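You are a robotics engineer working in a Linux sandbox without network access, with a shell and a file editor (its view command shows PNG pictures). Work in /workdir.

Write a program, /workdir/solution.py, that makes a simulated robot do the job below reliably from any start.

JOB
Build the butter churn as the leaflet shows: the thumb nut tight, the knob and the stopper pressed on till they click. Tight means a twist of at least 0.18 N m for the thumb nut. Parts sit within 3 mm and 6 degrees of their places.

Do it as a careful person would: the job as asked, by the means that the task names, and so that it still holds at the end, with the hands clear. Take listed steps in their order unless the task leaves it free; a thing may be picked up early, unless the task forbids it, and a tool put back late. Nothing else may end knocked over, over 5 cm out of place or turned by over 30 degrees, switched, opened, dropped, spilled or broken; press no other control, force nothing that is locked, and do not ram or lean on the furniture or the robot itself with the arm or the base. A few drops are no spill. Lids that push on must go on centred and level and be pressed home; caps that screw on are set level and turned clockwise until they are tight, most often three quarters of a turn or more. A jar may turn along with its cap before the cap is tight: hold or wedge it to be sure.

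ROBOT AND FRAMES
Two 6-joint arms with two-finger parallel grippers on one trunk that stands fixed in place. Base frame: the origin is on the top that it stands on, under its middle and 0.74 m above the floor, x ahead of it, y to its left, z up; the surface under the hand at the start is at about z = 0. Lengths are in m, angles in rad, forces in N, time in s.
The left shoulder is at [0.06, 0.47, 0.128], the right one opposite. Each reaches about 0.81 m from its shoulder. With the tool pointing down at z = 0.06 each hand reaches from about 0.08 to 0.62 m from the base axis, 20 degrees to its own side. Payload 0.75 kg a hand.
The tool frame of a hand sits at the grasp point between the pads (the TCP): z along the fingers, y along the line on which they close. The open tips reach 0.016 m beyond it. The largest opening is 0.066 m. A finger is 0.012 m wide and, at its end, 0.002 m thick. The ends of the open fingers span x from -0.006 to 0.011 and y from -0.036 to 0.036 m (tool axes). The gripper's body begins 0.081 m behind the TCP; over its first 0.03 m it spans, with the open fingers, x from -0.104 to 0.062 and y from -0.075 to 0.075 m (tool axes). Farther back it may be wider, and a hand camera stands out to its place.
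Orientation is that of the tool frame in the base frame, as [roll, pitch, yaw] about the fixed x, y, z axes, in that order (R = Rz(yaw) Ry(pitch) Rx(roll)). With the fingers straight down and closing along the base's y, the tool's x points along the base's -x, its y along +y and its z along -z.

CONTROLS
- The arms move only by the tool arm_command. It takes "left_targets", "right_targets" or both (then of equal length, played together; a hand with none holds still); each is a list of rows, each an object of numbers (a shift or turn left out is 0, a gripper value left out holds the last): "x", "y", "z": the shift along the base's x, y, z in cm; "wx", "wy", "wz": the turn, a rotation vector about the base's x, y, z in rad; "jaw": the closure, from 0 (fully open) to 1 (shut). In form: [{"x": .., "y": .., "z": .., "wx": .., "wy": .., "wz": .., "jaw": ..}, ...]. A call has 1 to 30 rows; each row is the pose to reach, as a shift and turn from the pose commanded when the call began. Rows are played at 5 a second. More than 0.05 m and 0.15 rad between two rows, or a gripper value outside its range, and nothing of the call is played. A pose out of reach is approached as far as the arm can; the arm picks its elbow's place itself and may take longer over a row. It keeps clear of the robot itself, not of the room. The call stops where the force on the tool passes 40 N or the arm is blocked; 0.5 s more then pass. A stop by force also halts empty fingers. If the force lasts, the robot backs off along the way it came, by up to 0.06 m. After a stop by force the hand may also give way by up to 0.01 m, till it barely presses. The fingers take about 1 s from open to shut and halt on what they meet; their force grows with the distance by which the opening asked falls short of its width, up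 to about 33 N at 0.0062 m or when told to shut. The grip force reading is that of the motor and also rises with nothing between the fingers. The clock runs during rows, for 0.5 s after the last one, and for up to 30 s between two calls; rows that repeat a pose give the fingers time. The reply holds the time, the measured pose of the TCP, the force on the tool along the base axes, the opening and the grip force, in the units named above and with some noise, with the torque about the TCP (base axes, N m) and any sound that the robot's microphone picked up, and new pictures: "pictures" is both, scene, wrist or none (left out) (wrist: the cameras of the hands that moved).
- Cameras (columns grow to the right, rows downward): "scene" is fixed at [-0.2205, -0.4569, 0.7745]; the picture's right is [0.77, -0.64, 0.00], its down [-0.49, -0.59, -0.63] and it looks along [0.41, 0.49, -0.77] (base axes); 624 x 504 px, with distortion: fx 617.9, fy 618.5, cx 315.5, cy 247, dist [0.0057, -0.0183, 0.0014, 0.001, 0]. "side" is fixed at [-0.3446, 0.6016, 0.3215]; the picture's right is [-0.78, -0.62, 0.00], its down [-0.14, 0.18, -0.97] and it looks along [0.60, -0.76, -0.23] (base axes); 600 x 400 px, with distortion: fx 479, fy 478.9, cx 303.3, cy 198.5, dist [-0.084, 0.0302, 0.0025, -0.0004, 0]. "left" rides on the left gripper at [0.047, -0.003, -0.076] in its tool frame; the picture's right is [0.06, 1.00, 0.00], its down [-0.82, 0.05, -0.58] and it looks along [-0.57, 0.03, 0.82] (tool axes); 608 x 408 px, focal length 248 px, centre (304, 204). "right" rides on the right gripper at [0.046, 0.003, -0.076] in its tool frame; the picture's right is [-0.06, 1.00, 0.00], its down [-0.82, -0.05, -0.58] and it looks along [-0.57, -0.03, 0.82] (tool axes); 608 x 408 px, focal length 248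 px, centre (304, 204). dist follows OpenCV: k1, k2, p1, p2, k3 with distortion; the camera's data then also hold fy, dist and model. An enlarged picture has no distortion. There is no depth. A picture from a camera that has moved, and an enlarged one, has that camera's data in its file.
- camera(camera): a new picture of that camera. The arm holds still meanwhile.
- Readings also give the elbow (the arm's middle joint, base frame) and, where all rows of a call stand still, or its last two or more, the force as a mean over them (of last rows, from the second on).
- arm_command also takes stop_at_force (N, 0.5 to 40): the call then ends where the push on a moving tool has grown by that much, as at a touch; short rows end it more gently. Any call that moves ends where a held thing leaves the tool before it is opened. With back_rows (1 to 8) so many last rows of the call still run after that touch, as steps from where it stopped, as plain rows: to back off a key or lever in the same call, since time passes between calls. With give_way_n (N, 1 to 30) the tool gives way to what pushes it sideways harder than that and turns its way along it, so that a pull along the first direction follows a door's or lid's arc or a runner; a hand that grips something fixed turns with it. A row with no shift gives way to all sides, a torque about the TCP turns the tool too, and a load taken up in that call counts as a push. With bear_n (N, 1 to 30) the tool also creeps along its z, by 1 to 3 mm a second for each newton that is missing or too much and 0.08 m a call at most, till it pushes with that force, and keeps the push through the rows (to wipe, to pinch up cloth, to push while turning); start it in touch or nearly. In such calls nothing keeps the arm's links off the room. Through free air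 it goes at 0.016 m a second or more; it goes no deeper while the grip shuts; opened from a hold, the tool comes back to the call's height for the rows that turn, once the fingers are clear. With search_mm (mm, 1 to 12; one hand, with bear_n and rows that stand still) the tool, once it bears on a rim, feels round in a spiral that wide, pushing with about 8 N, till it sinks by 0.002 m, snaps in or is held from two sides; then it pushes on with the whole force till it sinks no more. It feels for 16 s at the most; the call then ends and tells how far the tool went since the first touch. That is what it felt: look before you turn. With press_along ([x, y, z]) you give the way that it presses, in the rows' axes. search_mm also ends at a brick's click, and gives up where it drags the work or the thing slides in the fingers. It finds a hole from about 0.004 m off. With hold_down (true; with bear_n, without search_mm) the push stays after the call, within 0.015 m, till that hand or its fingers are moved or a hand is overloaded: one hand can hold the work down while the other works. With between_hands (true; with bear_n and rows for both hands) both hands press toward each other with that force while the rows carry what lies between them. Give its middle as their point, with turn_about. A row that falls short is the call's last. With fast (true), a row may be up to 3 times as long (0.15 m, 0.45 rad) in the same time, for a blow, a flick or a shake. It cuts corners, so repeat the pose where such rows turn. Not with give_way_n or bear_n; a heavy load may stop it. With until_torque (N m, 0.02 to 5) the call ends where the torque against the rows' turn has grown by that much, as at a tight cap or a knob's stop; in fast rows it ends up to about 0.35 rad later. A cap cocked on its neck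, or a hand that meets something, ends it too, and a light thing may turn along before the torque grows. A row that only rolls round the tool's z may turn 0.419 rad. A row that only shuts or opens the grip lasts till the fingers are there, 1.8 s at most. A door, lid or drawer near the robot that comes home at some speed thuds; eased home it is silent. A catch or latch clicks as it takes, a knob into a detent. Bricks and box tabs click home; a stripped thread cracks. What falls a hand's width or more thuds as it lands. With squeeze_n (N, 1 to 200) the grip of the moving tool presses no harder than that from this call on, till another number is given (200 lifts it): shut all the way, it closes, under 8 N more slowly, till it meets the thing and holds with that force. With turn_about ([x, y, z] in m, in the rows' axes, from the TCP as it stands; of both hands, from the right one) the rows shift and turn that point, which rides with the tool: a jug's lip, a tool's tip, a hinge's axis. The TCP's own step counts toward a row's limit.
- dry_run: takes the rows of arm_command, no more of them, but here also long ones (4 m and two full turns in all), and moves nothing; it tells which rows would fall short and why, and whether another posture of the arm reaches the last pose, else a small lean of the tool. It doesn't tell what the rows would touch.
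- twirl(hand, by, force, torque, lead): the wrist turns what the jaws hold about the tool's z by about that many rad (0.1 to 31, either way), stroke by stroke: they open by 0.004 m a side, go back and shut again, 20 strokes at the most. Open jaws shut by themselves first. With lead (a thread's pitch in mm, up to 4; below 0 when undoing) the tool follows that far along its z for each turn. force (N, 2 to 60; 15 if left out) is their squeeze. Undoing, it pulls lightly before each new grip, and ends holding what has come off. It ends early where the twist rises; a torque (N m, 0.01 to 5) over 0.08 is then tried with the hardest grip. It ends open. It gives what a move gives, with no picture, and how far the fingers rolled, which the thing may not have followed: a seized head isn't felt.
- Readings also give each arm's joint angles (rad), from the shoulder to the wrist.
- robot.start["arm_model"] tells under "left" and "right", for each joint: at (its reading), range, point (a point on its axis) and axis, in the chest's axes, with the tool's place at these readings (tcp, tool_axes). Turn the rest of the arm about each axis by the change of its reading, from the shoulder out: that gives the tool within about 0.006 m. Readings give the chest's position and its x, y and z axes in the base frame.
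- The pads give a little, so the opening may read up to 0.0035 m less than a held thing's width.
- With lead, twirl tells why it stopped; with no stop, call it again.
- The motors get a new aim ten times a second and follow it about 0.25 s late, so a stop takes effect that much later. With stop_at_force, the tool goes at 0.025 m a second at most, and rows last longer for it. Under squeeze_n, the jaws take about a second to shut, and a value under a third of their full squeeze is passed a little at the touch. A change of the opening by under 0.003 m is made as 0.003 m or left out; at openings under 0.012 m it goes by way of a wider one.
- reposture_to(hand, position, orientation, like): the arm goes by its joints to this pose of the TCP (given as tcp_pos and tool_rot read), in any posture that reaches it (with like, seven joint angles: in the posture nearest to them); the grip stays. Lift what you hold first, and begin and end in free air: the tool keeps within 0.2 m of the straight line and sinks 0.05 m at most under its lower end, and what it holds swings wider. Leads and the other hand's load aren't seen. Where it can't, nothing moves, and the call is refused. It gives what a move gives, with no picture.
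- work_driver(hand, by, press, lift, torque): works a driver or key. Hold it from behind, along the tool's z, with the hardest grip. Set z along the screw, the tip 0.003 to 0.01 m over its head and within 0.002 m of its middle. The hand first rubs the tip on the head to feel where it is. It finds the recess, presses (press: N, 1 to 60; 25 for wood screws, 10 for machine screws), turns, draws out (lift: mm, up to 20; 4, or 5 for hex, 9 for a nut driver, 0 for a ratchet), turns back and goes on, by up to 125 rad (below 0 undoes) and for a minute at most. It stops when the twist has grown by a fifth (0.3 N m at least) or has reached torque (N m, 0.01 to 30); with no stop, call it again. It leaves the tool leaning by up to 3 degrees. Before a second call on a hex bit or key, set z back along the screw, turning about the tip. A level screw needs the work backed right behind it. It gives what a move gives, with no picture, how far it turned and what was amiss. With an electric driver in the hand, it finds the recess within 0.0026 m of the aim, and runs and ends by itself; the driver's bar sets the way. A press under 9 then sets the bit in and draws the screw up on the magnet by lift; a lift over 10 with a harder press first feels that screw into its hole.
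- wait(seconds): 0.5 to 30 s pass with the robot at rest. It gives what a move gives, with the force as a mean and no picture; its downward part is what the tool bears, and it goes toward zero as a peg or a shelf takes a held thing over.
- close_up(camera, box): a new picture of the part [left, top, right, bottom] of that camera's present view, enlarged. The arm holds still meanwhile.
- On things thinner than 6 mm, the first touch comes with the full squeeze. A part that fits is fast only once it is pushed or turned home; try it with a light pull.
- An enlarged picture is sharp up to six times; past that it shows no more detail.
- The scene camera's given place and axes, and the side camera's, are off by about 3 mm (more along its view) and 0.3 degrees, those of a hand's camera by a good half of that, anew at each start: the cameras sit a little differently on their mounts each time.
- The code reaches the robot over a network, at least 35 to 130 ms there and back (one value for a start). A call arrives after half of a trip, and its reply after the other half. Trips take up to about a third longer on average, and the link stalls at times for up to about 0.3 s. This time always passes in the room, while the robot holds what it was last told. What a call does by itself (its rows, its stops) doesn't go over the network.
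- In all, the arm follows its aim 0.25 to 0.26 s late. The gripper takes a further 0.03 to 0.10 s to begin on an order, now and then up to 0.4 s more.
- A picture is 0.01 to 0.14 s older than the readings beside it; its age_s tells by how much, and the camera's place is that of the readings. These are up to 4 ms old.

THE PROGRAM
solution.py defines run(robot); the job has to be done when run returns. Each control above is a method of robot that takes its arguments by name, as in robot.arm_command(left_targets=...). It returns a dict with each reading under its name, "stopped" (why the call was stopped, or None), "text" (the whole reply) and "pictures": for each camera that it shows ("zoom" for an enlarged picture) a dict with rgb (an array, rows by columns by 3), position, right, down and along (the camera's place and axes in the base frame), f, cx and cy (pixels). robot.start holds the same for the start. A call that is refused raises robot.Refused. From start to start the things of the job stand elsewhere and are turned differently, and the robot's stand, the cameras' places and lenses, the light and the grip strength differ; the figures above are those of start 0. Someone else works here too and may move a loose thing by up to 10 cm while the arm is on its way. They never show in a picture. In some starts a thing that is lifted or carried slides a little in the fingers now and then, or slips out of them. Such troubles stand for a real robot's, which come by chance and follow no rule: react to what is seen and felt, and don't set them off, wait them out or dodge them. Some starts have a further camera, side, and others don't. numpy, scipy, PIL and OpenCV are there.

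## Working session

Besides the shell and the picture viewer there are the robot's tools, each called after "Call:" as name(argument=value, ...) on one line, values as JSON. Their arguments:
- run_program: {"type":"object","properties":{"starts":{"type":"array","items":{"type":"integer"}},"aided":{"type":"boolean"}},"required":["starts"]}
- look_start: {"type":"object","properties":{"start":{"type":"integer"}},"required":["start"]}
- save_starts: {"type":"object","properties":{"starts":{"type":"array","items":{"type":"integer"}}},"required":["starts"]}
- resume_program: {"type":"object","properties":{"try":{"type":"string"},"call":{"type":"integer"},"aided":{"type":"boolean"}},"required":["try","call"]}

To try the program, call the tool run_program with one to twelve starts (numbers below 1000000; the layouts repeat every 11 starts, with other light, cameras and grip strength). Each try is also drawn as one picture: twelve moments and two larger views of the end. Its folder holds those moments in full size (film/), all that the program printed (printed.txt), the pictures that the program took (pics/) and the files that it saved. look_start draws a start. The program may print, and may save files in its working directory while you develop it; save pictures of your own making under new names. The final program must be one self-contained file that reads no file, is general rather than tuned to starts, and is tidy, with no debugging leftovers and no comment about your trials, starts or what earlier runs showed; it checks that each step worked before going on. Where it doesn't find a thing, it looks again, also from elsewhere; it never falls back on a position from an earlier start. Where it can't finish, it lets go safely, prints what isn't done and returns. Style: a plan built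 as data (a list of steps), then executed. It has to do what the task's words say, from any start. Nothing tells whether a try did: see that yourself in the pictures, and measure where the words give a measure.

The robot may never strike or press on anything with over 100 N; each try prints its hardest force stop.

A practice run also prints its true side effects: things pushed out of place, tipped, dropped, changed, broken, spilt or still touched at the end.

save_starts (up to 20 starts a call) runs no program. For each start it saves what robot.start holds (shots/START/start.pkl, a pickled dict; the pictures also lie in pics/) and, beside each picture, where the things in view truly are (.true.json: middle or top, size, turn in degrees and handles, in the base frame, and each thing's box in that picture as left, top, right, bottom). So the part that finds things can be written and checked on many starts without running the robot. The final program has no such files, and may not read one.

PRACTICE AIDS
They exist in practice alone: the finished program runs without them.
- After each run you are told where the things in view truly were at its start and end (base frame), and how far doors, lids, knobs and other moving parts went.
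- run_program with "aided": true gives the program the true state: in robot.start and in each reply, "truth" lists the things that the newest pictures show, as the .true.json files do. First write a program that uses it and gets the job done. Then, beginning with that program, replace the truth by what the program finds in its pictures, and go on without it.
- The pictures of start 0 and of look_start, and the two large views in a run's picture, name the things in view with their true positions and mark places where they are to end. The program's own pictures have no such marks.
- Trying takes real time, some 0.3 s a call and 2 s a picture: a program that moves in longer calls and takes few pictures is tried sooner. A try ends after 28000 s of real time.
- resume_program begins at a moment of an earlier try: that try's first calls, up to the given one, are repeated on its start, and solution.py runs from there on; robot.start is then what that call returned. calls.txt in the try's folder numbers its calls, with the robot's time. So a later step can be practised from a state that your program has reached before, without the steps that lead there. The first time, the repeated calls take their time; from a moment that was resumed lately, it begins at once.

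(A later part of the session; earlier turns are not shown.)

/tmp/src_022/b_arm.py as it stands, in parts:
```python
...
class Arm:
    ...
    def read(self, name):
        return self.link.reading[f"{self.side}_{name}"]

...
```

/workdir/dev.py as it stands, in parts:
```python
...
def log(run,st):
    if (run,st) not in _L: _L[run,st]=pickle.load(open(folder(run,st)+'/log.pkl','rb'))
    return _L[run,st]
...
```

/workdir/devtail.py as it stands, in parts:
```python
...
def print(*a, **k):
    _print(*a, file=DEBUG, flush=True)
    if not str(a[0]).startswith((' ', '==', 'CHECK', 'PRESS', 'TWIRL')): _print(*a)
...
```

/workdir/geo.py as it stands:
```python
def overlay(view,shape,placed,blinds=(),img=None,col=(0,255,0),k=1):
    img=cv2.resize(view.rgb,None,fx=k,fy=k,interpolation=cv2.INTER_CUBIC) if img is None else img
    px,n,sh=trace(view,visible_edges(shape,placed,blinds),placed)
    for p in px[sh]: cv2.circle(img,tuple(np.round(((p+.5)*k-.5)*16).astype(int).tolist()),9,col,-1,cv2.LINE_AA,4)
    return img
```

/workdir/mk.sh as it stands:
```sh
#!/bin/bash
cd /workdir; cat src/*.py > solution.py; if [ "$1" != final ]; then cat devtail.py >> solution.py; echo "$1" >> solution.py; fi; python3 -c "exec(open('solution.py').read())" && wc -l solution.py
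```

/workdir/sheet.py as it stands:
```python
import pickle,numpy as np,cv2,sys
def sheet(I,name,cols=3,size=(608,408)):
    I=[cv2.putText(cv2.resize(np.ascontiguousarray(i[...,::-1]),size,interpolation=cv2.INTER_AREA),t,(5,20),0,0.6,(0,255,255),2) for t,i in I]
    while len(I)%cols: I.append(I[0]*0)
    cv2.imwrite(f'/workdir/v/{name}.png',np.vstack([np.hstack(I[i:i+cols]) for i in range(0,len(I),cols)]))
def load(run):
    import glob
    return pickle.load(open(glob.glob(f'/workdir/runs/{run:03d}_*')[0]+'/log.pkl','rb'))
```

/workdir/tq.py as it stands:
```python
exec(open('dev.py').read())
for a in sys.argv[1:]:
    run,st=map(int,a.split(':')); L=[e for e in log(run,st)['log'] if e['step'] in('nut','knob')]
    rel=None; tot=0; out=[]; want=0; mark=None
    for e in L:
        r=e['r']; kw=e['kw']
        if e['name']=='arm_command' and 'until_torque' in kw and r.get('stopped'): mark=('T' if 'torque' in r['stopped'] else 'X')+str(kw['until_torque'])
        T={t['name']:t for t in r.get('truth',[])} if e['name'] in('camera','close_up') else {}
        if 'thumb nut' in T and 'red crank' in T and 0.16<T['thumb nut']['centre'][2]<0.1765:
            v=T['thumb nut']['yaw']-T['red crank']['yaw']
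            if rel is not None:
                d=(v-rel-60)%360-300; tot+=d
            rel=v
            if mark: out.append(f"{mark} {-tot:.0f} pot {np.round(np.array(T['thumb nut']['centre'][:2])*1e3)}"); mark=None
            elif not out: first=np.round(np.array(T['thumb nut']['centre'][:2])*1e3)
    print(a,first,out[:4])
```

```bash
cd /workdir && cat > slips.py <<'EOF'
exec(open('dev.py').read())
for run in map(int,sys.argv[1:]):
  for d in sorted(glob.glob(f'runs/{run:03d}_start*')):
    st=int(d.split('start')[1])
    try: L=log(run,st)['log']
    except Exception: continue
    for i,e in enumerate(L):
        r=e['r']; kw=e['kw']
        if 'left the tool' in (r.get('stopped') or '') or 'thud' in str(r.get('heard','')):
            side='left' if 'left_targets' in kw else 'right'
            prev=[f for f in L[:i] if side+'_tcp_pos' in f['r']]
            g=[j for j,f in enumerate(L[:i]) if 'squeeze_n' in f['kw']][-1]
            key=e['step'].split()[-1]
            T0=[(t['centre'],t['tilt']) for f in L[max(0,g-6):g] for t in f['r'].get('truth',[]) if key in t['name'] and 'tray' not in t['name']][-1:]
            T1=[(t['centre'],t['tilt']) for f in L[i:i+8] for t in f['r'].get('truth',[]) if key in t['name'] and 'tray' not in t['name']][-1:]
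            print(run,st,e['step'],'#',e['n'],'calls after grip',i-g,(r.get('stopped') or '')[:20],'of',len(kw.get(side+'_targets',[])),r.get('heard'),'grip z',L[g]['r'][side+'_tcp_pos'][2],'from',prev[-1]['r'][side+'_tcp_pos'],'to',r[side+'_tcp_pos'],T0,T1)
EOF
python3 slips.py 13 14 15 16 17 18 19 20 21 22
```

```text
19 100 nut # 835 calls after grip 1 stopped in row 21 (r of 29 None grip z 0.183 from [0.2052, -0.0412, 0.183] to [0.1993, -0.0366, 0.1761] [([0.199, -0.037, 0.167], 1)] [([0.216, -0.023, 0.167], 1)]
19 101 nut # 595 calls after grip 1 stopped in row 16 (r of 29 None grip z 0.1839 from [0.1965, -0.0441, 0.1839] to [0.1858, -0.0405, 0.1817] [([0.199, -0.041, 0.167], 1)] [([0.206, -0.027, 0.167], 2)]
19 102 nut # 663 calls after grip 1 stopped in row 13 (r of 29 None grip z 0.1838 from [0.2054, -0.0388, 0.1838] to [0.1997, -0.0362, 0.1814] [([0.206, -0.042, 0.167], 1)] [([0.215, -0.027, 0.167], 2)]
19 104 nut # 634 calls after grip 1 stopped in row 12 (r of 29 None grip z 0.1809 from [0.2048, -0.0552, 0.1809] to [0.2024, -0.0542, 0.1794] [([0.2, -0.044, 0.167], 1)] [([0.211, -0.031, 0.167], 2)]
19 111 nut # 655 calls after grip 1 stopped in row 18 (r of 29 None grip z 0.1831 from [0.2062, -0.0372, 0.1831] to [0.2001, -0.0331, 0.1811] [([0.201, -0.033, 0.167], 1)] [([0.216, -0.018, 0.167], 2)]
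20 201 washer # 534 calls after grip 20 stopped in row 4 (ri of 19 None grip z 0.0237 from [0.21, -0.0401, 0.1815] to [0.2121, -0.0405, 0.1715] [([0.132, -0.323, 0.016], 0)] [([0.201, -0.042, 0.168], 89)]
20 202 knob # 649 calls after grip 42  of 2 thud grip z 0.0377 from [0.1869, 0.0164, 0.2026] to [0.19, 0.0156, 0.1936] [([0.144, -0.201, 0.021], 0)] [([0.168, 0.072, 0.016], 119)]
20 209 crank # 408 calls after grip 6 stopped in row 6 (ri of 15 None grip z 0.0216 from [0.0817, -0.2347, 0.0643] to [0.1176, -0.1653, 0.1099] [([0.08, -0.255, 0.016], 0)] [([0.086, -0.207, 0.016], 0)]
21 302 nut # 594 calls after grip 1 stopped in row 13 (r of 29 None grip z 0.1805 from [0.1989, -0.0533, 0.1805] to [0.1915, -0.0506, 0.1804] [([0.192, -0.043, 0.167], 1)] [([0.202, -0.032, 0.167], 1)]
21 308 crank # 395 calls after grip 1 stopped in row 7 (ri of 7 None grip z 0.0236 from [0.0845, -0.2352, 0.0236] to [0.0826, -0.2332, 0.0659] [([0.08, -0.255, 0.016], 0)] [([0.074, -0.243, 0.016], 0)]
22 407 nut # 617 calls after grip 1 stopped in row 28 (r of 29 None grip z 0.1762 from [0.1991, -0.0244, 0.1762] to [0.1972, -0.0263, 0.1714] [([0.201, -0.029, 0.167], 1)] [([0.194, -0.003, 0.167], 2)]
```

```bash
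cd /workdir && ./mk.sh "" && (python3 mock.py 0 1 2 3 4 5 > /tmp/m1.txt 2>&1 & python3 mock.py 6 7 8 9 10 > /tmp/m2.txt 2>&1; wait; cat /tmp/m1.txt /tmp/m2.txt | cut -c150-) ; rm -rf /tmp/src_023 && cp -r src /tmp/src_023
```

```text
2007 solution.py
 -71/18/5>-40 h-60|washer -0/18/0>1|nut -40/0/0>0|knob -0/18/0>1|clock 372 pics 133 cpu 9
k -68/18/9>-40 h-60|washer 0/18/0>-2|nut -40/0/0>0|knob 0/18/0>-2|clock 371 pics 133 cpu 9
0 h-60|washer -0/18/0>0|nut -40/0/0>0|knob -20/18/0>-5|clock 362 pics 132 cpu 9
75/18/9>-40 h-60|washer 0/18/0>5|nut 40/0/0>0|knob 0/18/0>5|clock 370 pics 133 cpu 9
 h-60|washer -0/18/0>2|nut -40/0/0>0|knob -20/18/0>-3|clock 350 pics 130 cpu 9
-50 h-60|washer -0/18/0>2|nut -40/0/0>0|knob -20/18/0>-3|clock 356 pics 130 cpu 9
40 h-60|washer -0/18/0>-1|nut -40/0/0>0|knob -20/18/0>-6|clock 350 pics 129 cpu 9
-60|washer 0/18/0>3|nut -40/0/0>-0|knob -20/18/0>-2|clock 351 pics 130 cpu 9
 -72/18/9>-40 h-60|washer -0/18/0>2|nut -40/0/0>0|knob -20/18/0>-3|clock 373 pics 133 cpu 9
40 h-60|washer 0/18/0>-2|nut -40/0/0>0|knob -20/18/0>-7|clock 362 pics 131 cpu 9
nk -69/18/5>-40 h-60|washer 0/18/0>-1|nut -40/0/0>0|knob -40/18/0>4|clock 370 pics 133 cpu 9
```

Call:
run_program(starts=[500,501,502,503,504,505,506,507,508,509,510,511], aided=true)

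```text
start 500: the program ran to its end; ended at 1040 s after 681 calls; force stops 0; side effects: none; picture: runs/023_start500/film.png
truly, at the start (base frame, m): churn pot middle [0.202, -0.045, 0.058], turned -81.0 degrees; churn shaft middle [0.275, -0.311, 0.081], turned -92.0 degrees; wooden dasher middle [0.255, 0.23, 0.016], turned -90.0 degrees; blue spacer middle [0.279, -0.201, 0.011], turned -92.0 degrees; wooden dasher middle [0.243, 0.134, 0.016], turned -90.0 degrees; churn lid middle [0.118, 0.207, 0.018], turned -90.0 degrees; white bush middle [0.222, -0.254, 0.014], turned -92.0 degrees; red crank middle [0.096, -0.245, 0.016], turned -92.0 degrees; steel washer middle [0.153, -0.314, 0.016], turned -92.0 degrees; green stopper middle [0.153, 0.11, 0.016], turned -90.0 degrees; thumb nut middle [0.158, -0.247, 0.012], turned -92.0 degrees; black knob middle [0.165, -0.19, 0.021], turned -92.0 degrees; churn leaflet middle [0.453, -0.022, 0.133], turned -93.0 degrees; dasher tray middle [0.173, 0.182, 0.007], turned -90.0 degrees; shaft tray middle [0.187, -0.253, 0.011], turned -92.0 degrees
truly, at the end (base frame, m): churn pot middle [0.202, -0.045, 0.058], turned -82.0 degrees; churn shaft middle [0.203, -0.046, 0.097], turned -48.0 degrees; wooden dasher middle [0.202, -0.046, 0.055], turned -48.0 degrees; blue spacer middle [0.202, -0.046, 0.074], turned -5.0 degrees; wooden dasher middle [0.203, -0.046, 0.093], turned -108.0 degrees; churn lid middle [0.203, -0.046, 0.122], turned 31.0 degrees; white bush middle [0.204, -0.047, 0.134], turned -78.0 degrees; red crank middle [0.225, -0.063, 0.156], turned -36.0 degrees; steel washer middle [0.204, -0.047, 0.158], turned -81.0 degrees; green stopper middle [0.233, -0.028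, 0.126], turned -46.0 degrees; thumb nut middle [0.205, -0.048, 0.167], turned 132.0 degrees; black knob middle [0.249, -0.08, 0.17], turned -73.0 degrees; shaft tray middle [0.187, -0.253, 0.011], turned -92.0 degrees; dasher tray middle [0.173, 0.182, 0.007], turned -90.0 degrees; napkin middle [0.315, 0.443, 0.02], its own corners [[0.324, 0.457, 0.001], [0.218, 0.387, 0.003], [0.215, 0.483, 0.008], [0.319, 0.418, 0.054]], 19% lying open; churn leaflet middle [0.453, -0.022, 0.133], turned -93.0 degrees
end #681 t 1039.7

start 501: the program ran to its end; ended at 1199 s after 735 calls; force stops 0; side effects: none; picture: runs/023_start501/film.png
truly, at the start (base frame, m): churn pot middle [0.195, -0.045, 0.058], turned -70.0 degrees; churn shaft middle [0.26, -0.314, 0.081], turned -89.0 degrees; wooden dasher middle [0.242, 0.242, 0.016], turned -89.0 degrees; blue spacer middle [0.257, -0.204, 0.011], turned -89.0 degrees; wooden dasher middle [0.232, 0.145, 0.016], turned -89.0 degrees; churn lid middle [0.106, 0.216, 0.018], turned -89.0 degrees; white bush middle [0.204, -0.261, 0.014], turned -89.0 degrees; red crank middle [0.077, -0.26, 0.016], turned -89.0 degrees; steel washer middle [0.138, -0.324, 0.016], turned -89.0 degrees; green stopper middle [0.142, 0.12, 0.016], turned -89.0 degrees; thumb nut middle [0.139, -0.257, 0.012], turned -89.0 degrees; black knob middle [0.142, -0.2, 0.021], turned -89.0 degrees; napkin middle [0.315, 0.443, 0.02], its own corners [[0.324, 0.457, 0.001], [0.218, 0.387, 0.003], [0.215, 0.483, 0.008], [0.319, 0.418, 0.054]], 19% lying open; shaft tray middle [0.169, -0.262, 0.011], turned -89.0 degrees; churn leaflet middle [0.464, -0.069, 0.133], turned -99.0 degrees
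truly, at the end (base frame, m): churn pot middle [0.194, -0.047, 0.058], turned -71.0 degrees; churn shaft middle [0.196, -0.048, 0.097], turned -105.0 degrees; wooden dasher middle [0.194, -0.048, 0.055], turned -44.0 degrees; blue spacer middle [0.195, -0.048, 0.074], turned -13.0 degrees; wooden dasher middle [0.196, -0.048, 0.093], turned -45.0 degrees; churn lid middle [0.196, -0.048, 0.122], turned 32.0 degrees; white bush middle [0.196, -0.048, 0.135], turned -134.0 degrees; red crank middle [0.219, -0.063, 0.156], turned -33.0 degrees; steel washer middle [0.197, -0.048, 0.158], turned -65.0 degrees; green stopper middle [0.225, -0.029, 0.126], turned -42.0 degrees; thumb nut middle [0.197, -0.049, 0.167], turned -136.0 degrees; black knob middle [0.244, -0.079, 0.17], turned -81.0 degrees; shaft tray middle [0.168, -0.262, 0.011], turned -89.0 degrees; dasher tray middle [0.161, 0.192, 0.007], turned -89.0 degrees; napkin middle [0.315, 0.443, 0.02], its own corners [[0.324, 0.457, 0.001], [0.218, 0.387, 0.003], [0.215, 0.483, 0.008], [0.319, 0.418, 0.054]], 19% lying open; churn leaflet middle [0.464, -0.069, 0.133], turned -99.0 degrees
end #735 t 1198.9

start 502: the program ran to its end; ended at 1119 s after 712 calls; force stops 0; side effects: none; picture: runs/023_start502/film.png
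truly, at the start (base frame, m): churn pot middle [0.202, -0.053, 0.058], turned -84.0 degrees; churn shaft middle [0.257, -0.328, 0.081], turned -93.0 degrees; wooden dasher middle [0.255, 0.23, 0.016], turned -90.0 degrees; blue spacer middle [0.262, -0.218, 0.011], turned -93.0 degrees; wooden dasher middle [0.243, 0.134, 0.016], turned -90.0 degrees; churn lid middle [0.118, 0.207, 0.018], turned -90.0 degrees; white bush middle [0.205, -0.27, 0.014], turned -93.0 degrees; red crank middle [0.078, -0.26, 0.016], turned -93.0 degrees; steel washer middle [0.135, -0.329, 0.016], turned -93.0 degrees; green stopper middle [0.153, 0.11, 0.016], turned -90.0 degrees; thumb nut middle [0.14, -0.262, 0.012], turned -93.0 degrees; black knob middle [0.148, -0.205, 0.021], turned -93.0 degrees; napkin middle [0.315, 0.443, 0.02], its own corners [[0.324, 0.457, 0.001], [0.218, 0.387, 0.003], [0.215, 0.483, 0.008], [0.319, 0.418, 0.054]], 19% lying open; shaft tray middle [0.17, -0.269, 0.011], turned -93.0 degrees; churn leaflet middle [0.457, -0.077, 0.133], turned -90.0 degrees; spice box middle [0.306, 0.397, -0.165], turned -90.0 degrees
truly, at the end (base frame, m): churn pot middle [0.212, -0.059, 0.058], turned -81.0 degrees; churn shaft middle [0.214, -0.059, 0.097], turned -107.0 degrees; wooden dasher middle [0.213, -0.059, 0.055], turned -48.0 degrees; wooden dasher middle [0.214, -0.059, 0.093], turned 12.0 degrees; churn lid middle [0.214, -0.059, 0.122], turned 31.0 degrees; white bush middle [0.214, -0.059, 0.134], turned -108.0 degrees; red crank middle [0.236, -0.075, 0.156], turned -35.0 degrees; green stopper middle [0.244, -0.041, 0.126], turned -46.0 degrees; thumb nut middle [0.215, -0.06, 0.167], turned -140.0 degrees; black knob middle [0.261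, -0.092, 0.17], turned -81.0 degrees; shaft tray middle [0.17, -0.269, 0.011], turned -93.0 degrees; dasher tray middle [0.173, 0.182, 0.007], turned -90.0 degrees; napkin middle [0.315, 0.443, 0.02], its own corners [[0.324, 0.457, 0.001], [0.218, 0.387, 0.003], [0.215, 0.483, 0.008], [0.319, 0.418, 0.054]], 19% lying open; churn leaflet middle [0.457, -0.077, 0.133], turned -90.0 degrees; spice box middle [0.306, 0.397, -0.165], turned -90.0 degrees
SLIDE right [188. -42. 116.] [15.  0.  0.]
end #712 t 1119.3

start 503: the program ran to its end; ended at 1341 s after 828 calls; force stops 0; side effects: none; picture: runs/023_start503/film.png
truly, at the start (base frame, m): churn pot middle [0.17, -0.037, 0.058], turned -115.0 degrees; churn shaft middle [0.262, -0.311, 0.081], turned -92.0 degrees; wooden dasher middle [0.238, 0.238, 0.016], turned -90.0 degrees; blue spacer middle [0.265, -0.201, 0.011], turned -92.0 degrees; wooden dasher middle [0.226, 0.142, 0.016], turned -90.0 degrees; churn lid middle [0.101, 0.215, 0.018], turned -90.0 degrees; white bush middle [0.208, -0.255, 0.014], turned -92.0 degrees; red crank middle [0.082, -0.246, 0.016], turned -92.0 degrees; steel washer middle [0.139, -0.315, 0.016], turned -92.0 degrees; green stopper middle [0.136, 0.118, 0.016], turned -90.0 degrees; thumb nut middle [0.144, -0.248, 0.012], turned -92.0 degrees; black knob middle [0.15, -0.191, 0.021], turned -92.0 degrees; churn leaflet middle [0.451, -0.037, 0.133], turned -84.0 degrees; dasher tray middle [0.156, 0.19, 0.007], turned -90.0 degrees; shaft tray middle [0.173, -0.254, 0.011], turned -92.0 degrees
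truly, at the end (base frame, m): churn pot middle [0.197, -0.002, 0.058], turned -127.0 degrees; churn shaft middle [0.198, -0.003, 0.097], turned -50.0 degrees; wooden dasher middle [0.198, -0.003, 0.055], turned -54.0 degrees; wooden dasher middle [0.198, -0.004, 0.093], turned -53.0 degrees; churn lid middle [0.199, -0.003, 0.122], turned 6.0 degrees; white bush middle [0.199, -0.004, 0.134], turned 160.0 degrees; red crank middle [0.22, -0.02, 0.156], turned -38.0 degrees; steel washer middle [0.2, -0.004, 0.158], turned -65.0 degrees; green stopper middle [0.233, 0.0, 0.126], turned -86.0 degrees; thumb nut middle [0.2, -0.005, 0.167], turned -167.0 degrees; black knob middle [0.244, -0.038, 0.17], turned -105.0 degrees; shaft tray middle [0.173, -0.254, 0.011], turned -92.0 degrees; dasher tray middle [0.156, 0.19, 0.007], turned -90.0 degrees; napkin middle [0.315, 0.443, 0.02], its own corners [[0.324, 0.457, 0.001], [0.218, 0.387, 0.003], [0.215, 0.483, 0.008], [0.319, 0.418, 0.054]], 19% lying open; churn leaflet middle [0.451, -0.037, 0.133], turned -84.0 degrees
SLIDE right [166. -34. 116.] [37.  0.  0.]
SETBACK nut #551: the right arm can't reach [ 0.197 -0.037  0.181]
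SETBACK nut #619: the nut has slipped out of the fingers
SETBACK nut #669: the nut has slipped out of the fingers
SETBACK nut #696: the left arm fell short: out of reach
end #828 t 1341.1

start 504: the program ran to its end; ended at 1036 s after 670 calls; force stops 0; side effects: none; picture: runs/023_start504/film.png
truly, at the start (base frame, m): churn pot middle [0.198, -0.051, 0.058], turned -91.0 degrees; churn shaft middle [0.263, -0.306, 0.081], turned -88.0 degrees; wooden dasher middle [0.256, 0.233, 0.016], turned -92.0 degrees; blue spacer middle [0.26, -0.196, 0.011], turned -88.0 degrees; wooden dasher middle [0.24, 0.137, 0.016], turned -92.0 degrees; churn lid middle [0.118, 0.215, 0.018], turned -92.0 degrees; white bush middle [0.206, -0.252, 0.014], turned -88.0 degrees; red crank middle [0.079, -0.252, 0.016], turned -88.0 degrees; steel washer middle [0.141, -0.316, 0.016], turned -88.0 degrees; green stopper middle [0.149, 0.117, 0.016], turned -92.0 degrees; thumb nut middle [0.141, -0.249, 0.012], turned -88.0 degrees; black knob middle [0.145, -0.192, 0.021], turned -88.0 degrees; napkin middle [0.315, 0.443, 0.02], its own corners [[0.324, 0.457, 0.001], [0.218, 0.387, 0.003], [0.215, 0.483, 0.008], [0.319, 0.418, 0.054]], 19% lying open; shaft tray middle [0.171, -0.253, 0.011], turned -88.0 degrees; churn leaflet middle [0.484, -0.052, 0.133], turned -95.0 degrees; dasher tray middle [0.172, 0.188, 0.007], turned -92.0 degrees
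truly, at the end (base frame, m): churn pot middle [0.188, -0.038, 0.058], turned -99.0 degrees; churn shaft middle [0.19, -0.039, 0.097], turned -55.0 degrees; wooden dasher middle [0.189, -0.039, 0.055], turned -58.0 degrees; blue spacer middle [0.189, -0.038, 0.074], turned -17.0 degrees; wooden dasher middle [0.19, -0.039, 0.093], turned -58.0 degrees; churn lid middle [0.189, -0.039, 0.122], turned 9.0 degrees; white bush middle [0.19, -0.039, 0.134], turned -115.0 degrees; red crank middle [0.21, -0.058, 0.156], turned -43.0 degrees; steel washer middle [0.191, -0.04, 0.158], turned -39.0 degrees; green stopper middle [0.224, -0.034, 0.126], turned -53.0 degrees; thumb nut middle [0.191, -0.041, 0.167], turned -170.0 degrees; black knob middle [0.231, -0.078, 0.17], turned -76.0 degrees; shaft tray middle [0.171, -0.253, 0.011], turned -88.0 degrees; dasher tray middle [0.172, 0.188, 0.007], turned -92.0 degrees; napkin middle [0.315, 0.443, 0.02], its own corners [[0.324, 0.457, 0.001], [0.218, 0.387, 0.003], [0.215, 0.483, 0.008], [0.319, 0.418, 0.054]], 19% lying open; churn leaflet middle [0.484, -0.052, 0.133], turned -95.0 degrees
end #670 t 1036.4

start 505: the program ran to its end; ended at 1016 s after 657 calls; force stops 0; side effects: none; picture: runs/023_start505/film.png
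truly, at the start (base frame, m): churn pot middle [0.185, -0.053, 0.058], turned -92.0 degrees; churn shaft middle [0.272, -0.304, 0.081], turned -89.0 degrees; wooden dasher middle [0.248, 0.23, 0.016], turned -91.0 degrees; blue spacer middle [0.27, -0.194, 0.011], turned -89.0 degrees; wooden dasher middle [0.234, 0.134, 0.016], turned -91.0 degrees; churn lid middle [0.11, 0.21, 0.018], turned -91.0 degrees; white bush middle [0.216, -0.25, 0.014], turned -89.0 degrees; red crank middle [0.089, -0.248, 0.016], turned -89.0 degrees; steel washer middle [0.151, -0.313, 0.016], turned -89.0 degrees; green stopper middle [0.143, 0.112, 0.016], turned -91.0 degrees; thumb nut middle [0.151, -0.246, 0.012], turned -89.0 degrees; black knob middle [0.155, -0.189, 0.021], turned -89.0 degrees; napkin middle [0.315, 0.443, 0.02], its own corners [[0.324, 0.457, 0.001], [0.218, 0.387, 0.003], [0.215, 0.483, 0.008], [0.319, 0.418, 0.054]], 19% lying open; shaft tray middle [0.181, -0.25, 0.011], turned -89.0 degrees; churn leaflet middle [0.453, -0.044, 0.133], turned -94.0 degrees; dasher tray middle [0.165, 0.184, 0.007], turned -91.0 degrees
truly, at the end (base frame, m): churn pot middle [0.195, -0.057, 0.058], turned -92.0 degrees; churn shaft middle [0.196, -0.057, 0.097], turned -43.0 degrees; wooden dasher middle [0.195, -0.057, 0.055], turned -43.0 degrees; blue spacer middle [0.195, -0.057, 0.074], turned 1.0 degrees; wooden dasher middle [0.196, -0.057, 0.093], turned -38.0 degrees; churn lid middle [0.196, -0.058, 0.122], turned 17.0 degrees; white bush middle [0.197, -0.058, 0.135], turned -133.0 degrees; red crank middle [0.22, -0.071, 0.156], turned -31.0 degrees; steel washer middle [0.198, -0.058, 0.158], turned -56.0 degrees; green stopper middle [0.23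, -0.047, 0.126], turned -46.0 degrees; thumb nut middle [0.198, -0.058, 0.167], turned -138.0 degrees; black knob middle [0.246, -0.086, 0.17], turned -51.0 degrees; shaft tray middle [0.181, -0.25, 0.011], turned -89.0 degrees; dasher tray middle [0.165, 0.184, 0.007], turned -91.0 degrees; napkin middle [0.315, 0.443, 0.02], its own corners [[0.324, 0.457, 0.001], [0.218, 0.387, 0.003], [0.215, 0.483, 0.008], [0.319, 0.418, 0.054]], 19% lying open; churn leaflet middle [0.453, -0.044, 0.133], turned -94.0 degrees
SLIDE right [189. -56. 116.] [14.  0.  0.]
end #657 t 1015.8

start 506: the program ran to its end; ended at 1166 s after 756 calls; force stops 0; side effects: none; picture: runs/023_start506/film.png
truly, at the start (base frame, m): churn pot middle [0.19, -0.031, 0.058], turned -92.0 degrees; churn shaft middle [0.261, -0.317, 0.081], turned -91.0 degrees; wooden dasher middle [0.243, 0.229, 0.016], turned -92.0 degrees; blue spacer middle [0.263, -0.207, 0.011], turned -91.0 degrees; wooden dasher middle [0.227, 0.133, 0.016], turned -92.0 degrees; churn lid middle [0.105, 0.211, 0.018], turned -92.0 degrees; white bush middle [0.207, -0.261, 0.014], turned -91.0 degrees; red crank middle [0.08, -0.255, 0.016], turned -91.0 degrees; steel washer middle [0.139, -0.322, 0.016], turned -91.0 degrees; green stopper middle [0.136, 0.113, 0.016], turned -92.0 degrees; thumb nut middle [0.142, -0.255, 0.012], turned -91.0 degrees; black knob middle [0.148, -0.198, 0.021], turned -91.0 degrees; churn leaflet middle [0.449, -0.028, 0.133], turned -96.0 degrees; dasher tray middle [0.159, 0.184, 0.007], turned -92.0 degrees; shaft tray middle [0.172, -0.261, 0.011], turned -91.0 degrees
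truly, at the end (base frame, m): churn pot middle [0.203, -0.029, 0.058], turned -92.0 degrees; churn shaft middle [0.204, -0.03, 0.097], turned -110.0 degrees; wooden dasher middle [0.203, -0.029, 0.055], turned -51.0 degrees; blue spacer middle [0.204, -0.03, 0.074], turned -14.0 degrees; wooden dasher middle [0.204, -0.03, 0.093], turned -50.0 degrees; churn lid middle [0.204, -0.03, 0.122], turned 29.0 degrees; white bush middle [0.204, -0.031, 0.134], turned -123.0 degrees; red crank middle [0.225, -0.047, 0.156], turned -38.0 degrees; steel washer middle [0.205, -0.031, 0.158], turned -71.0 degrees; green stopper middle [0.234, -0.013, 0.126], turned -86.0 degrees; thumb nut middle [0.205, -0.031, 0.167], turned -138.0 degrees; black knob middle [0.249, -0.065, 0.17], turned -90.0 degrees; shaft tray middle [0.171, -0.261, 0.011], turned -91.0 degrees; dasher tray middle [0.159, 0.184, 0.007], turned -92.0 degrees; napkin middle [0.315, 0.443, 0.02], its own corners [[0.324, 0.457, 0.001], [0.218, 0.387, 0.003], [0.215, 0.483, 0.008], [0.319, 0.418, 0.054]], 19% lying open; churn leaflet middle [0.449, -0.028, 0.133], turned -96.0 degrees
SLIDE right [185. -30. 116.] [18.  0.  0.]
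end #756 t 1165.5

start 507: the program ran to its end; ended at 991 s after 642 calls; force stops 0; side effects: none; picture: runs/023_start507/film.png
truly, at the start (base frame, m): churn pot middle [0.19, -0.036, 0.058], turned -80.0 degrees; churn shaft middle [0.26, -0.311, 0.081], turned -88.0 degrees; wooden dasher middle [0.249, 0.24, 0.016], turned -86.0 degrees; blue spacer middle [0.257, -0.201, 0.011], turned -88.0 degrees; wooden dasher middle [0.243, 0.143, 0.016], turned -86.0 degrees; churn lid middle [0.114, 0.208, 0.018], turned -86.0 degrees; white bush middle [0.204, -0.258, 0.014], turned -88.0 degrees; red crank middle [0.077, -0.257, 0.016], turned -88.0 degrees; steel washer middle [0.139, -0.322, 0.016], turned -88.0 degrees; green stopper middle [0.155, 0.113, 0.016], turned -86.0 degrees; thumb nut middle [0.139, -0.255, 0.012], turned -88.0 degrees; black knob middle [0.142, -0.198, 0.021], turned -88.0 degrees; churn leaflet middle [0.474, -0.05, 0.133], turned -86.0 degrees; dasher tray middle [0.17, 0.186, 0.007], turned -86.0 degrees; shaft tray middle [0.169, -0.259, 0.011], turned -88.0 degrees
truly, at the end (base frame, m): churn pot middle [0.203, -0.037, 0.058], turned -80.0 degrees; churn shaft middle [0.204, -0.039, 0.097], turned -45.0 degrees; wooden dasher middle [0.203, -0.037, 0.055], turned -45.0 degrees; blue spacer middle [0.203, -0.038, 0.074], turned -4.0 degrees; wooden dasher middle [0.204, -0.038, 0.093], turned 15.0 degrees; churn lid middle [0.204, -0.038, 0.122], turned 32.0 degrees; white bush middle [0.205, -0.039, 0.134], turned -107.0 degrees; red crank middle [0.227, -0.054, 0.156], turned -33.0 degrees; steel washer middle [0.205, -0.04, 0.158], turned -56.0 degrees; green stopper middle [0.234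, -0.02, 0.126], turned -71.0 degrees; thumb nut middle [0.206, -0.04, 0.167], turned -140.0 degrees; black knob middle [0.252, -0.07, 0.17], turned -82.0 degrees; shaft tray middle [0.168, -0.259, 0.011], turned -89.0 degrees; dasher tray middle [0.17, 0.186, 0.007], turned -86.0 degrees; napkin middle [0.315, 0.443, 0.02], its own corners [[0.324, 0.457, 0.001], [0.218, 0.387, 0.003], [0.215, 0.483, 0.008], [0.319, 0.418, 0.054]], 19% lying open; churn leaflet middle [0.474, -0.05, 0.133], turned -86.0 degrees
SLIDE right [186. -33. 116.] [17.  0.  0.]
end #642 t 990.8

start 508: the program ran to its end; ended at 1066 s after 688 calls; force stops 0; side effects: none; picture: runs/023_start508/film.png
truly, at the start (base frame, m): churn pot middle [0.201, -0.04, 0.058], turned -78.0 degrees; churn shaft middle [0.276, -0.305, 0.081], turned -90.0 degrees; wooden dasher middle [0.254, 0.222, 0.016], turned -95.0 degrees; blue spacer middle [0.277, -0.195, 0.011], turned -90.0 degrees; wooden dasher middle [0.233, 0.128, 0.016], turned -95.0 degrees; churn lid middle [0.115, 0.212, 0.018], turned -95.0 degrees; white bush middle [0.222, -0.249, 0.014], turned -90.0 degrees; red crank middle [0.095, -0.244, 0.016], turned -90.0 degrees; steel washer middle [0.154, -0.311, 0.016], turned -90.0 degrees; green stopper middle [0.141, 0.112, 0.016], turned -95.0 degrees; thumb nut middle [0.157, -0.244, 0.012], turned -90.0 degrees; black knob middle [0.162, -0.187, 0.021], turned -90.0 degrees; napkin middle [0.315, 0.443, 0.02], its own corners [[0.324, 0.457, 0.001], [0.218, 0.387, 0.003], [0.215, 0.483, 0.008], [0.319, 0.418, 0.054]], 19% lying open; shaft tray middle [0.187, -0.249, 0.011], turned -90.0 degrees; churn leaflet middle [0.459, -0.035, 0.133],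 turned -86.0 degrees; dasher tray middle [0.168, 0.182, 0.007], turned -95.0 degrees
truly, at the end (base frame, m): churn pot middle [0.201, -0.043, 0.058], turned -79.0 degrees; churn shaft middle [0.202, -0.044, 0.097], turned -45.0 degrees; wooden dasher middle [0.201, -0.043, 0.055], turned -45.0 degrees; blue spacer middle [0.201, -0.044, 0.074], turned -14.0 degrees; wooden dasher middle [0.202, -0.044, 0.093], turned 15.0 degrees; churn lid middle [0.202, -0.044, 0.122], turned 25.0 degrees; white bush middle [0.202, -0.044, 0.134], turned -104.0 degrees; red crank middle [0.225, -0.058, 0.156], turned -33.0 degrees; steel washer middle [0.203, -0.045, 0.158], turned -71.0 degrees; green stopper middle [0.234, -0.029, 0.126], turned -75.0 degrees; thumb nut middle [0.204, -0.045, 0.167], turned -139.0 degrees; black knob middle [0.25, -0.074, 0.17], turned -79.0 degrees; shaft tray middle [0.187, -0.249, 0.011], turned -90.0 degrees; dasher tray middle [0.168, 0.182, 0.007], turned -95.0 degrees; napkin middle [0.315, 0.443, 0.02], its own corners [[0.324, 0.457, 0.001], [0.218, 0.387, 0.003], [0.215, 0.483, 0.008], [0.319, 0.418, 0.054]], 19% lying open; churn leaflet middle [0.459, -0.035, 0.133], turned -86.0 degrees
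end #688 t 1066.2

start 509: the program ran to its end; ended at 1119 s after 753 calls; force stops 0; side effects: none; picture: runs/023_start509/film.png
truly, at the start (base frame, m): churn pot middle [0.17, -0.044, 0.058], turned -74.0 degrees; churn shaft middle [0.255, -0.327, 0.081], turned -95.0 degrees; wooden dasher middle [0.243, 0.233, 0.016], turned -91.0 degrees; blue spacer middle [0.265, -0.218, 0.011], turned -95.0 degrees; wooden dasher middle [0.229, 0.137, 0.016], turned -91.0 degrees; churn lid middle [0.105, 0.212, 0.018], turned -91.0 degrees; white bush middle [0.205, -0.268, 0.014], turned -95.0 degrees; red crank middle [0.079, -0.252, 0.016], turned -95.0 degrees; steel washer middle [0.133, -0.323, 0.016], turned -95.0 degrees; green stopper middle [0.139, 0.114, 0.016], turned -91.0 degrees; thumb nut middle [0.141, -0.257, 0.012], turned -95.0 degrees; black knob middle [0.151, -0.2, 0.021], turned -95.0 degrees; napkin middle [0.315, 0.443, 0.02], its own corners [[0.324, 0.457, 0.001], [0.218, 0.387, 0.003], [0.215, 0.483, 0.008], [0.319, 0.418, 0.054]], 19% lying open; shaft tray middle [0.171, -0.264, 0.011], turned -95.0 degrees
truly, at the end (base frame, m): churn pot middle [0.205, -0.045, 0.058], turned -78.0 degrees; churn shaft middle [0.207, -0.046, 0.097], turned -108.0 degrees; wooden dasher middle [0.205, -0.045, 0.055], turned 11.0 degrees; wooden dasher middle [0.206, -0.045, 0.093], turned -49.0 degrees; churn lid middle [0.207, -0.045, 0.122], turned -2.0 degrees; white bush middle [0.207, -0.046, 0.134], turned -112.0 degrees; red crank middle [0.229, -0.062, 0.156], turned -36.0 degrees; green stopper middle [0.242, -0.047, 0.126], turned -78.0 degrees; thumb nut middle [0.208, -0.047, 0.167], turned 107.0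 degrees; black knob middle [0.253, -0.079, 0.17], turned -95.0 degrees; shaft tray middle [0.17, -0.264, 0.011], turned -95.0 degrees; dasher tray middle [0.16, 0.186, 0.007], turned -91.0 degrees; napkin middle [0.315, 0.443, 0.02], its own corners [[0.324, 0.457, 0.001], [0.218, 0.387, 0.003], [0.215, 0.483, 0.008], [0.319, 0.418, 0.054]], 19% lying open; churn leaflet middle [0.481, -0.033, 0.133], turned -83.0 degrees
SLIDE right [164. -39. 116.] [39.  0.  0.]
end #753 t 1118.7

start 510: the program ran to its end; ended at 1074 s after 683 calls; force stops 0; side effects: none; picture: runs/023_start510/film.png
truly, at the start (base frame, m): churn pot middle [0.196, -0.047, 0.058], turned -100.0 degrees; churn shaft middle [0.256, -0.321, 0.081], turned -92.0 degrees; wooden dasher middle [0.257, 0.241, 0.016], turned -89.0 degrees; blue spacer middle [0.26, -0.211, 0.011], turned -92.0 degrees; wooden dasher middle [0.246, 0.144, 0.016], turned -89.0 degrees; churn lid middle [0.12, 0.215, 0.018], turned -89.0 degrees; white bush middle [0.203, -0.264, 0.014], turned -92.0 degrees; red crank middle [0.077, -0.255, 0.016], turned -92.0 degrees; steel washer middle [0.134, -0.323, 0.016], turned -92.0 degrees; green stopper middle [0.157, 0.119, 0.016], turned -89.0 degrees; thumb nut middle [0.139, -0.257, 0.012], turned -92.0 degrees; black knob middle [0.146, -0.2, 0.021], turned -92.0 degrees; churn leaflet middle [0.48, -0.058, 0.133], turned -88.0 degrees; dasher tray middle [0.176, 0.191, 0.007], turned -89.0 degrees; shaft tray middle [0.168, -0.263, 0.011], turned -92.0 degrees
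truly, at the end (base frame, m): churn pot middle [0.197, -0.047, 0.058], turned -101.0 degrees; churn shaft middle [0.198, -0.048, 0.097], turned -103.0 degrees; wooden dasher middle [0.197, -0.048, 0.055], turned -43.0 degrees; blue spacer middle [0.198, -0.048, 0.074], turned -19.0 degrees; wooden dasher middle [0.198, -0.049, 0.093], turned -43.0 degrees; churn lid middle [0.198, -0.048, 0.122], turned 20.0 degrees; white bush middle [0.199, -0.049, 0.135], turned -132.0 degrees; red crank middle [0.222, -0.062, 0.156], turned -31.0 degrees; green stopper middle [0.231, -0.036, 0.126], turned -40.0 degrees; thumb nut middle [0.2, -0.049, 0.167], turned 131.0 degrees; black knob middle [0.247, -0.078, 0.17], turned -82.0 degrees; shaft tray middle [0.168, -0.263, 0.011], turned -92.0 degrees; dasher tray middle [0.176, 0.191, 0.007], turned -89.0 degrees; napkin middle [0.315, 0.443, 0.02], its own corners [[0.324, 0.457, 0.001], [0.218, 0.387, 0.003], [0.215, 0.483, 0.008], [0.319, 0.418, 0.054]], 19% lying open; churn leaflet middle [0.48, -0.058, 0.133], turned -88.0 degrees; spice box middle [0.306, 0.397, -0.165], turned -90.0 degrees
end #683 t 1074.2

start 511: the program ran to its end; ended at 1115 s after 733 calls; force stops 0; side effects: none; picture: runs/023_start511/film.png
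truly, at the start (base frame, m): churn pot middle [0.202, -0.045, 0.058], turned -81.0 degrees; churn shaft middle [0.275, -0.311, 0.081], turned -92.0 degrees; wooden dasher middle [0.255, 0.23, 0.016], turned -90.0 degrees; blue spacer middle [0.28, -0.201, 0.011], turned -92.0 degrees; wooden dasher middle [0.243, 0.134, 0.016], turned -90.0 degrees; churn lid middle [0.118, 0.207, 0.018], turned -90.0 degrees; white bush middle [0.223, -0.254, 0.014], turned -92.0 degrees; red crank middle [0.096, -0.245, 0.016], turned -92.0 degrees; steel washer middle [0.153, -0.314, 0.016], turned -92.0 degrees; green stopper middle [0.153, 0.11, 0.016], turned -90.0 degrees; thumb nut middle [0.158, -0.247, 0.012], turned -92.0 degrees; black knob middle [0.165, -0.19, 0.021], turned -92.0 degrees; churn leaflet middle [0.453, -0.022, 0.133], turned -93.0 degrees; dasher tray middle [0.173, 0.182, 0.007], turned -90.0 degrees; shaft tray middle [0.188, -0.253, 0.011], turned -92.0 degrees
truly, at the end (base frame, m): churn pot middle [0.199, -0.044, 0.058], turned -83.0 degrees; churn shaft middle [0.201, -0.045, 0.097], turned -45.0 degrees; wooden dasher middle [0.2, -0.044, 0.055], turned -45.0 degrees; wooden dasher middle [0.201, -0.045, 0.093], turned -105.0 degrees; churn lid middle [0.2, -0.045, 0.122], turned 31.0 degrees; white bush middle [0.201, -0.045, 0.134], turned -77.0 degrees; red crank middle [0.223, -0.06, 0.156], turned -33.0 degrees; steel washer middle [0.202, -0.045, 0.158], turned -64.0 degrees; green stopper middle [0.23, -0.027, 0.126], turned -46.0 degrees; thumb nut middle [0.202, -0.046, 0.167], turned 159.0 degrees; black knob middle [0.248, -0.076, 0.17], turned -79.0 degrees; shaft tray middle [0.188, -0.253, 0.011], turned -92.0 degrees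; dasher tray middle [0.173, 0.182, 0.007], turned -90.0 degrees; napkin middle [0.315, 0.443, 0.02], its own corners [[0.324, 0.457, 0.001], [0.218, 0.387, 0.003], [0.215, 0.483, 0.008], [0.319, 0.418, 0.054]], 19% lying open; churn leaflet middle [0.453, -0.022, 0.133], turned -93.0 degrees
end #733 t 1114.5
```

```bash
cd /workdir; for s in 500 501 502 503 504 505 506 507 508 509 510 511; do echo $s $(grep -c SOUND runs/023_start$s/debug.txt) $(grep TWIRL runs/023_start$s/debug.txt | awk '{printf "%s/%s ", substr($2,1,5), $6}' | cut -d' ' -f11-); done; python3 tq.py 23:500 23:501 23:502 23:503 23:504 23:505 23:506 23:507 23:508 23:509 23:510 23:511; python3 scan.py 23 | sed "s/'shaft slid[^']*',\? \?//"; python3 slips.py 23
```

```text
500 2 0.010/162.5 -0.00/162.0 -0.00/161.3 0.03/161.2 0.15/161.0 0.29/161.0 -0.00/160.9
501 2 -0.00/162.7 0.0/162.0 -0.00/161.6 0.080/161.4 0.2/161.1 0.35/161.1 -0.01/161.1
502 2 -0.00/162.8 0.040/162.0 -0.01/161.6 0.06/161.4 0.13/161.3 0.3/161.1 0.020/161.2
503 2 -0.06/162.4 0.010/161.9 -0.03/161.5 0.010/161.2 0.16/161.0 0.14/160.9 None/161.0 None/160.7 0.07/160.7 0.05/160.8 0.020/160.9 0.020/160.8 None/160.7 None/160.8 0.010/160.7
504 2 0.040/162.5 0.03/161.9 0.0/161.4 0.06/161.3 0.17/161.1 0.28/161.0 None/160.7 None/161.0 0.020/160.9
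505 2 0.0/162.6 -0.00/162.0 0.010/161.5 0.020/161.3 0.14/161.1 0.3/161.1 0.03/160.7
506 2 0.05/162.5 -0.03/161.9 -0.03/161.3 0.080/161.1 0.2/160.8 0.29/160.9 0.020/160.8
507 2 0.010/162.6 0.05/162.0 0.010/161.5 0.020/161.3 0.110/161.0 0.36/161.1 0.0/161.0
508 2 0.0/162.6 -0.01/162.0 -0.01/161.3 0.05/161.1 0.15/161.0 0.34/161.0 -0.01/160.9
509 2 0.010/162.5 0.0/161.8 -0.01/161.4 0.040/161.1 0.1/160.9 0.33/160.9 -0.00/160.9
510 2 0.010/163.0 0.010/162.6 -0.03/162.0 0.03/161.5 0.040/161.3 0.15/161.1 0.29/160.9 -0.03/160.8
511 2 0.0/162.6 -0.00/162.2 -0.03/161.5 0.0/161.4 0.14/161.1 0.27/161.0 0.34/160.9 0.010/160.9
23:500 [204. -46.] []
23:501 [197. -47.] []
23:502 [213. -59.] []
23:503 [202. -39.] ['T0.28 2277 pot [199. -38.]', 'X0.28 2277 pot [199. -20.]', 'T0.28 2278 pot [195. -20.]', 'X0.28 2286 pot [200.   0.]']
23:504 [195. -50.] ['T0.28 2300 pot [191. -46.]', 'T0.28 2309 pot [189. -35.]']
23:505 [198. -57.] []
23:506 [204. -31.] []
23:507 [206. -39.] []
23:508 [203. -43.] []
23:509 [205. -45.] []
23:510 [194. -49.] ['T0.28 872 pot [194. -48.]']
23:511 [202. -44.] []
500 [] []
501 ['crank slid [1. 0. 1.]..[ 4. -1.  2.] tilt [3, 18, 1, 1]'] []
502 [] []
503 ['churn pot moved #33() [0.172, -0.037, 0.058]->[0.204, -0.04, 0.058]'] []
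504 ['knob slid [-1. -0. -0.]..[-10.  -0.  -9.] tilt [0, 2, 2, 2]'] []
505 [] []
506 [] []
507 [] []
508 [] []
509 ['crank slid [-0.  0.  2.]..[-2.  0.  4.] tilt [6, 3, 2, 2]', 'churn pot moved #44() [0.17, -0.041, 0.058]->[0.205, -0.041, 0.058]', 'blue spacer moved #144(spacer) [0.265, -0.218, 0.011]->[0.216, -0.212, 0.011]'] ['== survey right #145']
510 [] ['== survey left #169']
511 [] ['== survey left #88']
23 503 nut # 619 calls after grip 1 stopped in row 10 (r of 13 None grip z 0.1827 from [0.2075, -0.0418, 0.1827] to [0.2053, -0.0428, 0.1802] [([0.199, -0.038, 0.167], 1)] [([0.198, -0.021, 0.167], 1)]
23 503 nut # 669 calls after grip 1 stopped in row 13 (r of 13 None grip z 0.1812 from [0.2043, -0.0221, 0.1812] to [0.2004, -0.021, 0.1799] [([0.195, -0.02, 0.167], 2)] [([0.199, 0.0, 0.167], 1)]
```

```bash
cd /workdir && sed -n '/== nut/,$p' runs/023_start503/debug.txt | grep -vE "^    (dip|trim)" | cut -c1-170 | awk '/TWIRL/{c++} c>=1' | sed -n '1,140p' | grep -E "TWIRL|SETBACK|==|STOP|align|crank s" | cut -c1-200
```

```text
TWIRL -0.019999999999999997 yaw -90 h 166.7 z 179.1 L [0.2042, 0.0008, 0.1484] [('nut', [0.205, -0.045, 0.173], -139.0), ('crank', [0.202, -0.071, 0.155], -97.0)]
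   align tol 1.5 miss [-0.3 -0.7] above -1.0 rot [ 0.4 -0.4 -0. ]
TWIRL 0.010000000000000009 yaw -90 h 166.4 z 177.0 L [0.2043, 0.0003, 0.1468] [('nut', [0.205, -0.047, 0.173], 42.0), ('crank', [0.181, -0.058, 0.155], -154.0)]
TWIRL 0.010000000000000009 yaw -89 h 166.1 z 181.1 L [0.2044, 0.0006, 0.1462] [('nut', [0.204, -0.045, 0.172], -137.0), ('crank', [0.178, -0.042, 0.155], 172.0)]
   align tol 1.5 miss [ 0.4 -0.3] above -0.2 rot [1.3 0.5 0. ]
TWIRL 0.010000000000000009 yaw -89 h 165.7 z 175.3 L [0.2045, 0.0005, 0.1457] [('nut', [0.203, -0.044, 0.172], 45.0), ('crank', [0.201, -0.018, 0.155], 97.0)]
TWIRL -0.049999999999999996 yaw -89 h 165.5 z 175.4 L [0.2046, 0.0005, 0.1455] [('nut', [0.202, -0.044, 0.172], -135.0), ('crank', [0.2, -0.018, 0.156], 96.0)]
   align tol 1.5 miss [-1.2  0. ] above 1.0 rot [0.1 0.1 0. ]
TWIRL 0.0 yaw -90 h 164.6 z 177.7 L [0.2047, 0.0005, 0.1453] [('nut', [0.202, -0.045, 0.171], 47.0), ('crank', [0.2, -0.019, 0.157], 96.0)]
   align tol 1.5 miss [ 0.2 -0.2] above 1.3 rot [-0.1  1.3 -0. ]
TWIRL 0.020000000000000004 yaw -90 h 164.3 z 178.4 L [0.2047, 0.0006, 0.1452] [('nut', [0.202, -0.043, 0.171], -131.0), ('crank', [0.2, -0.018, 0.156], 96.0)]
TWIRL 0.03 yaw -89 h 163.7 z 176.8 L [0.2048, 0.0006, 0.1451] [('nut', [0.202, -0.044, 0.17], 48.0), ('crank', [0.2, -0.018, 0.157], 96.0)]
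TWIRL -0.009999999999999995 yaw -89 h 163.5 z 176.8 L [0.2047, 0.0006, 0.145] [('nut', [0.202, -0.043, 0.17], -133.0), ('crank', [0.2, -0.018, 0.157], 96.0)]
TWIRL -0.009999999999999995 yaw -90 h 162.8 z 176.2 L [0.2048, 0.0006, 0.145] [('nut', [0.202, -0.043, 0.169], 47.0), ('crank', [0.2, -0.017, 0.157], 96.0)]
TWIRL -0.06 yaw -90 h 162.4 z 175.2 L [0.2048, 0.0006, 0.145] [('nut', [0.202, -0.044, 0.169], -134.0), ('crank', [0.2, -0.018, 0.157], 96.0)]
TWIRL 0.010000000000000009 yaw -90 h 161.9 z 174.8 L [0.2048, 0.0006, 0.1449] [('nut', [0.202, -0.045, 0.168], 46.0), ('crank', [0.2, -0.019, 0.157], 95.0)]
SETBACK nut #551: the right arm can't reach [ 0.197 -0.037  0.181]
     #567 crank s3 0.71/240 d [-0.3  1.1  0.6] err [-5  8 -1] tilt 1/1.9 yaw 1
== nut #567 t 892.1 offsets [ 0.  -0.2  0.1  4.3 -1.8  2.5]
   align tol 2.5 miss [-0.4 -0. ] above 24.5 rot [ 1.1 -0.2  0. ]
   align tol 1.5 miss [-0.5  0.1] above -1.5 rot [1.2 0.9 0. ]
TWIRL -0.03 yaw 55 h 161.5 z 177.8 L [0.2118, 0.0003, 0.1481] [('nut', [0.203, -0.043, 0.168], -133.0), ('crank', [0.201, -0.017, 0.157], 96.0)]
TWIRL 0.010000000000000009 yaw 55 h 161.2 z 180.7 L [0.2124, -0.0001, 0.1474] [('nut', [0.203, -0.042, 0.167], 158.0), ('crank', [0.204, -0.017, 0.156], 87.0)]
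   align tol 1.5 miss [-0.5 -1.3] above 1.0 rot [ 0.5  0.3 -0. ]
TWIRL 0.16 yaw 54 h 161.0 z 181.0 L [0.2129, -0.0002, 0.1469] [('nut', [0.203, -0.042, 0.167], 89.0), ('crank', [0.205, -0.016, 0.156], 87.0)]
   align tol 1.5 miss [-0.4 -0.9] above -1.4 rot [-0.2 -0.3  0. ]
TWIRL 0.14 yaw 54 h 160.9 z 178.2 L [0.2131, -0.0004, 0.1462] [('nut', [0.204, -0.041, 0.167], 23.0), ('crank', [0.205, -0.016, 0.156], 88.0)]
   align tol 1.5 miss [-0.1 -1. ] above 2.4 rot [-1.3 -1.6  0. ]
   #614 STOPPED stopped in row 6 (right hand): the torque grew by the amount asked; the commanded pose is now the measured one
TWIRL None yaw 99 h 161.0 z 182.6 L [0.2168, 0.0008, 0.1459] [('nut', [0.202, -0.039, 0.167], -26.0), ('crank', [0.204, -0.014, 0.156], 86.0)]
   #619 STOPPED stopped in row 10 (right hand): the held thing left the tool; the commanded pose is now the measured one
SETBACK nut #619: the nut has slipped out of the fingers
     #634 crank s3 0.69/225 d [0.9 0.8 0.2] err [-6  8  0] tilt 1/0.9 yaw 2
== nut #634 t 1016.7 offsets [ 0.  -0.2  0.1  4.3 -1.8  2.5]
   align tol 2.5 miss [-0.7 -0.6] above 26.7 rot [ 0.7  0.3 -0. ]
   align tol 1.5 miss [-0.  -0.7] above -1.5 rot [-1.2 -2.2  0. ]
   #653 STOPPED stopped in row 7 (right hand): the torque grew by the amount asked; the commanded pose is now the measured one
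TWIRL None yaw 93 h 160.7 z 178.3 L [0.2175, 0.0199, 0.1468] [('nut', [0.198, -0.021, 0.167], -30.0), ('crank', [0.201, 0.004, 0.156], 84.0)]
   align tol 1.5 miss [-0.7 -0.8] above 3.6 rot [-0.5 -0.5  0. ]
   align tol 1.5 miss [-0.9 -0.8] above 3.1 rot [-0.1 -0.6  0. ]
   align tol 1.5 miss [-1.  -1.2] above -0.7 rot [ 0.3 -0.7  0. ]
   #669 STOPPED stopped in row 13 (right hand): the held thing left the tool; the commanded pose is now the measured one
SETBACK nut #669: the nut has slipped out of the fingers
     #684 crank s3 0.65/223 d [-0.3  0.9  0.2] err [-6  8  0] tilt 1/0.3 yaw 1
== nut #684 t 1098.3 offsets [ 0.  -0.2  0.1  4.3 -1.8  2.5]
```

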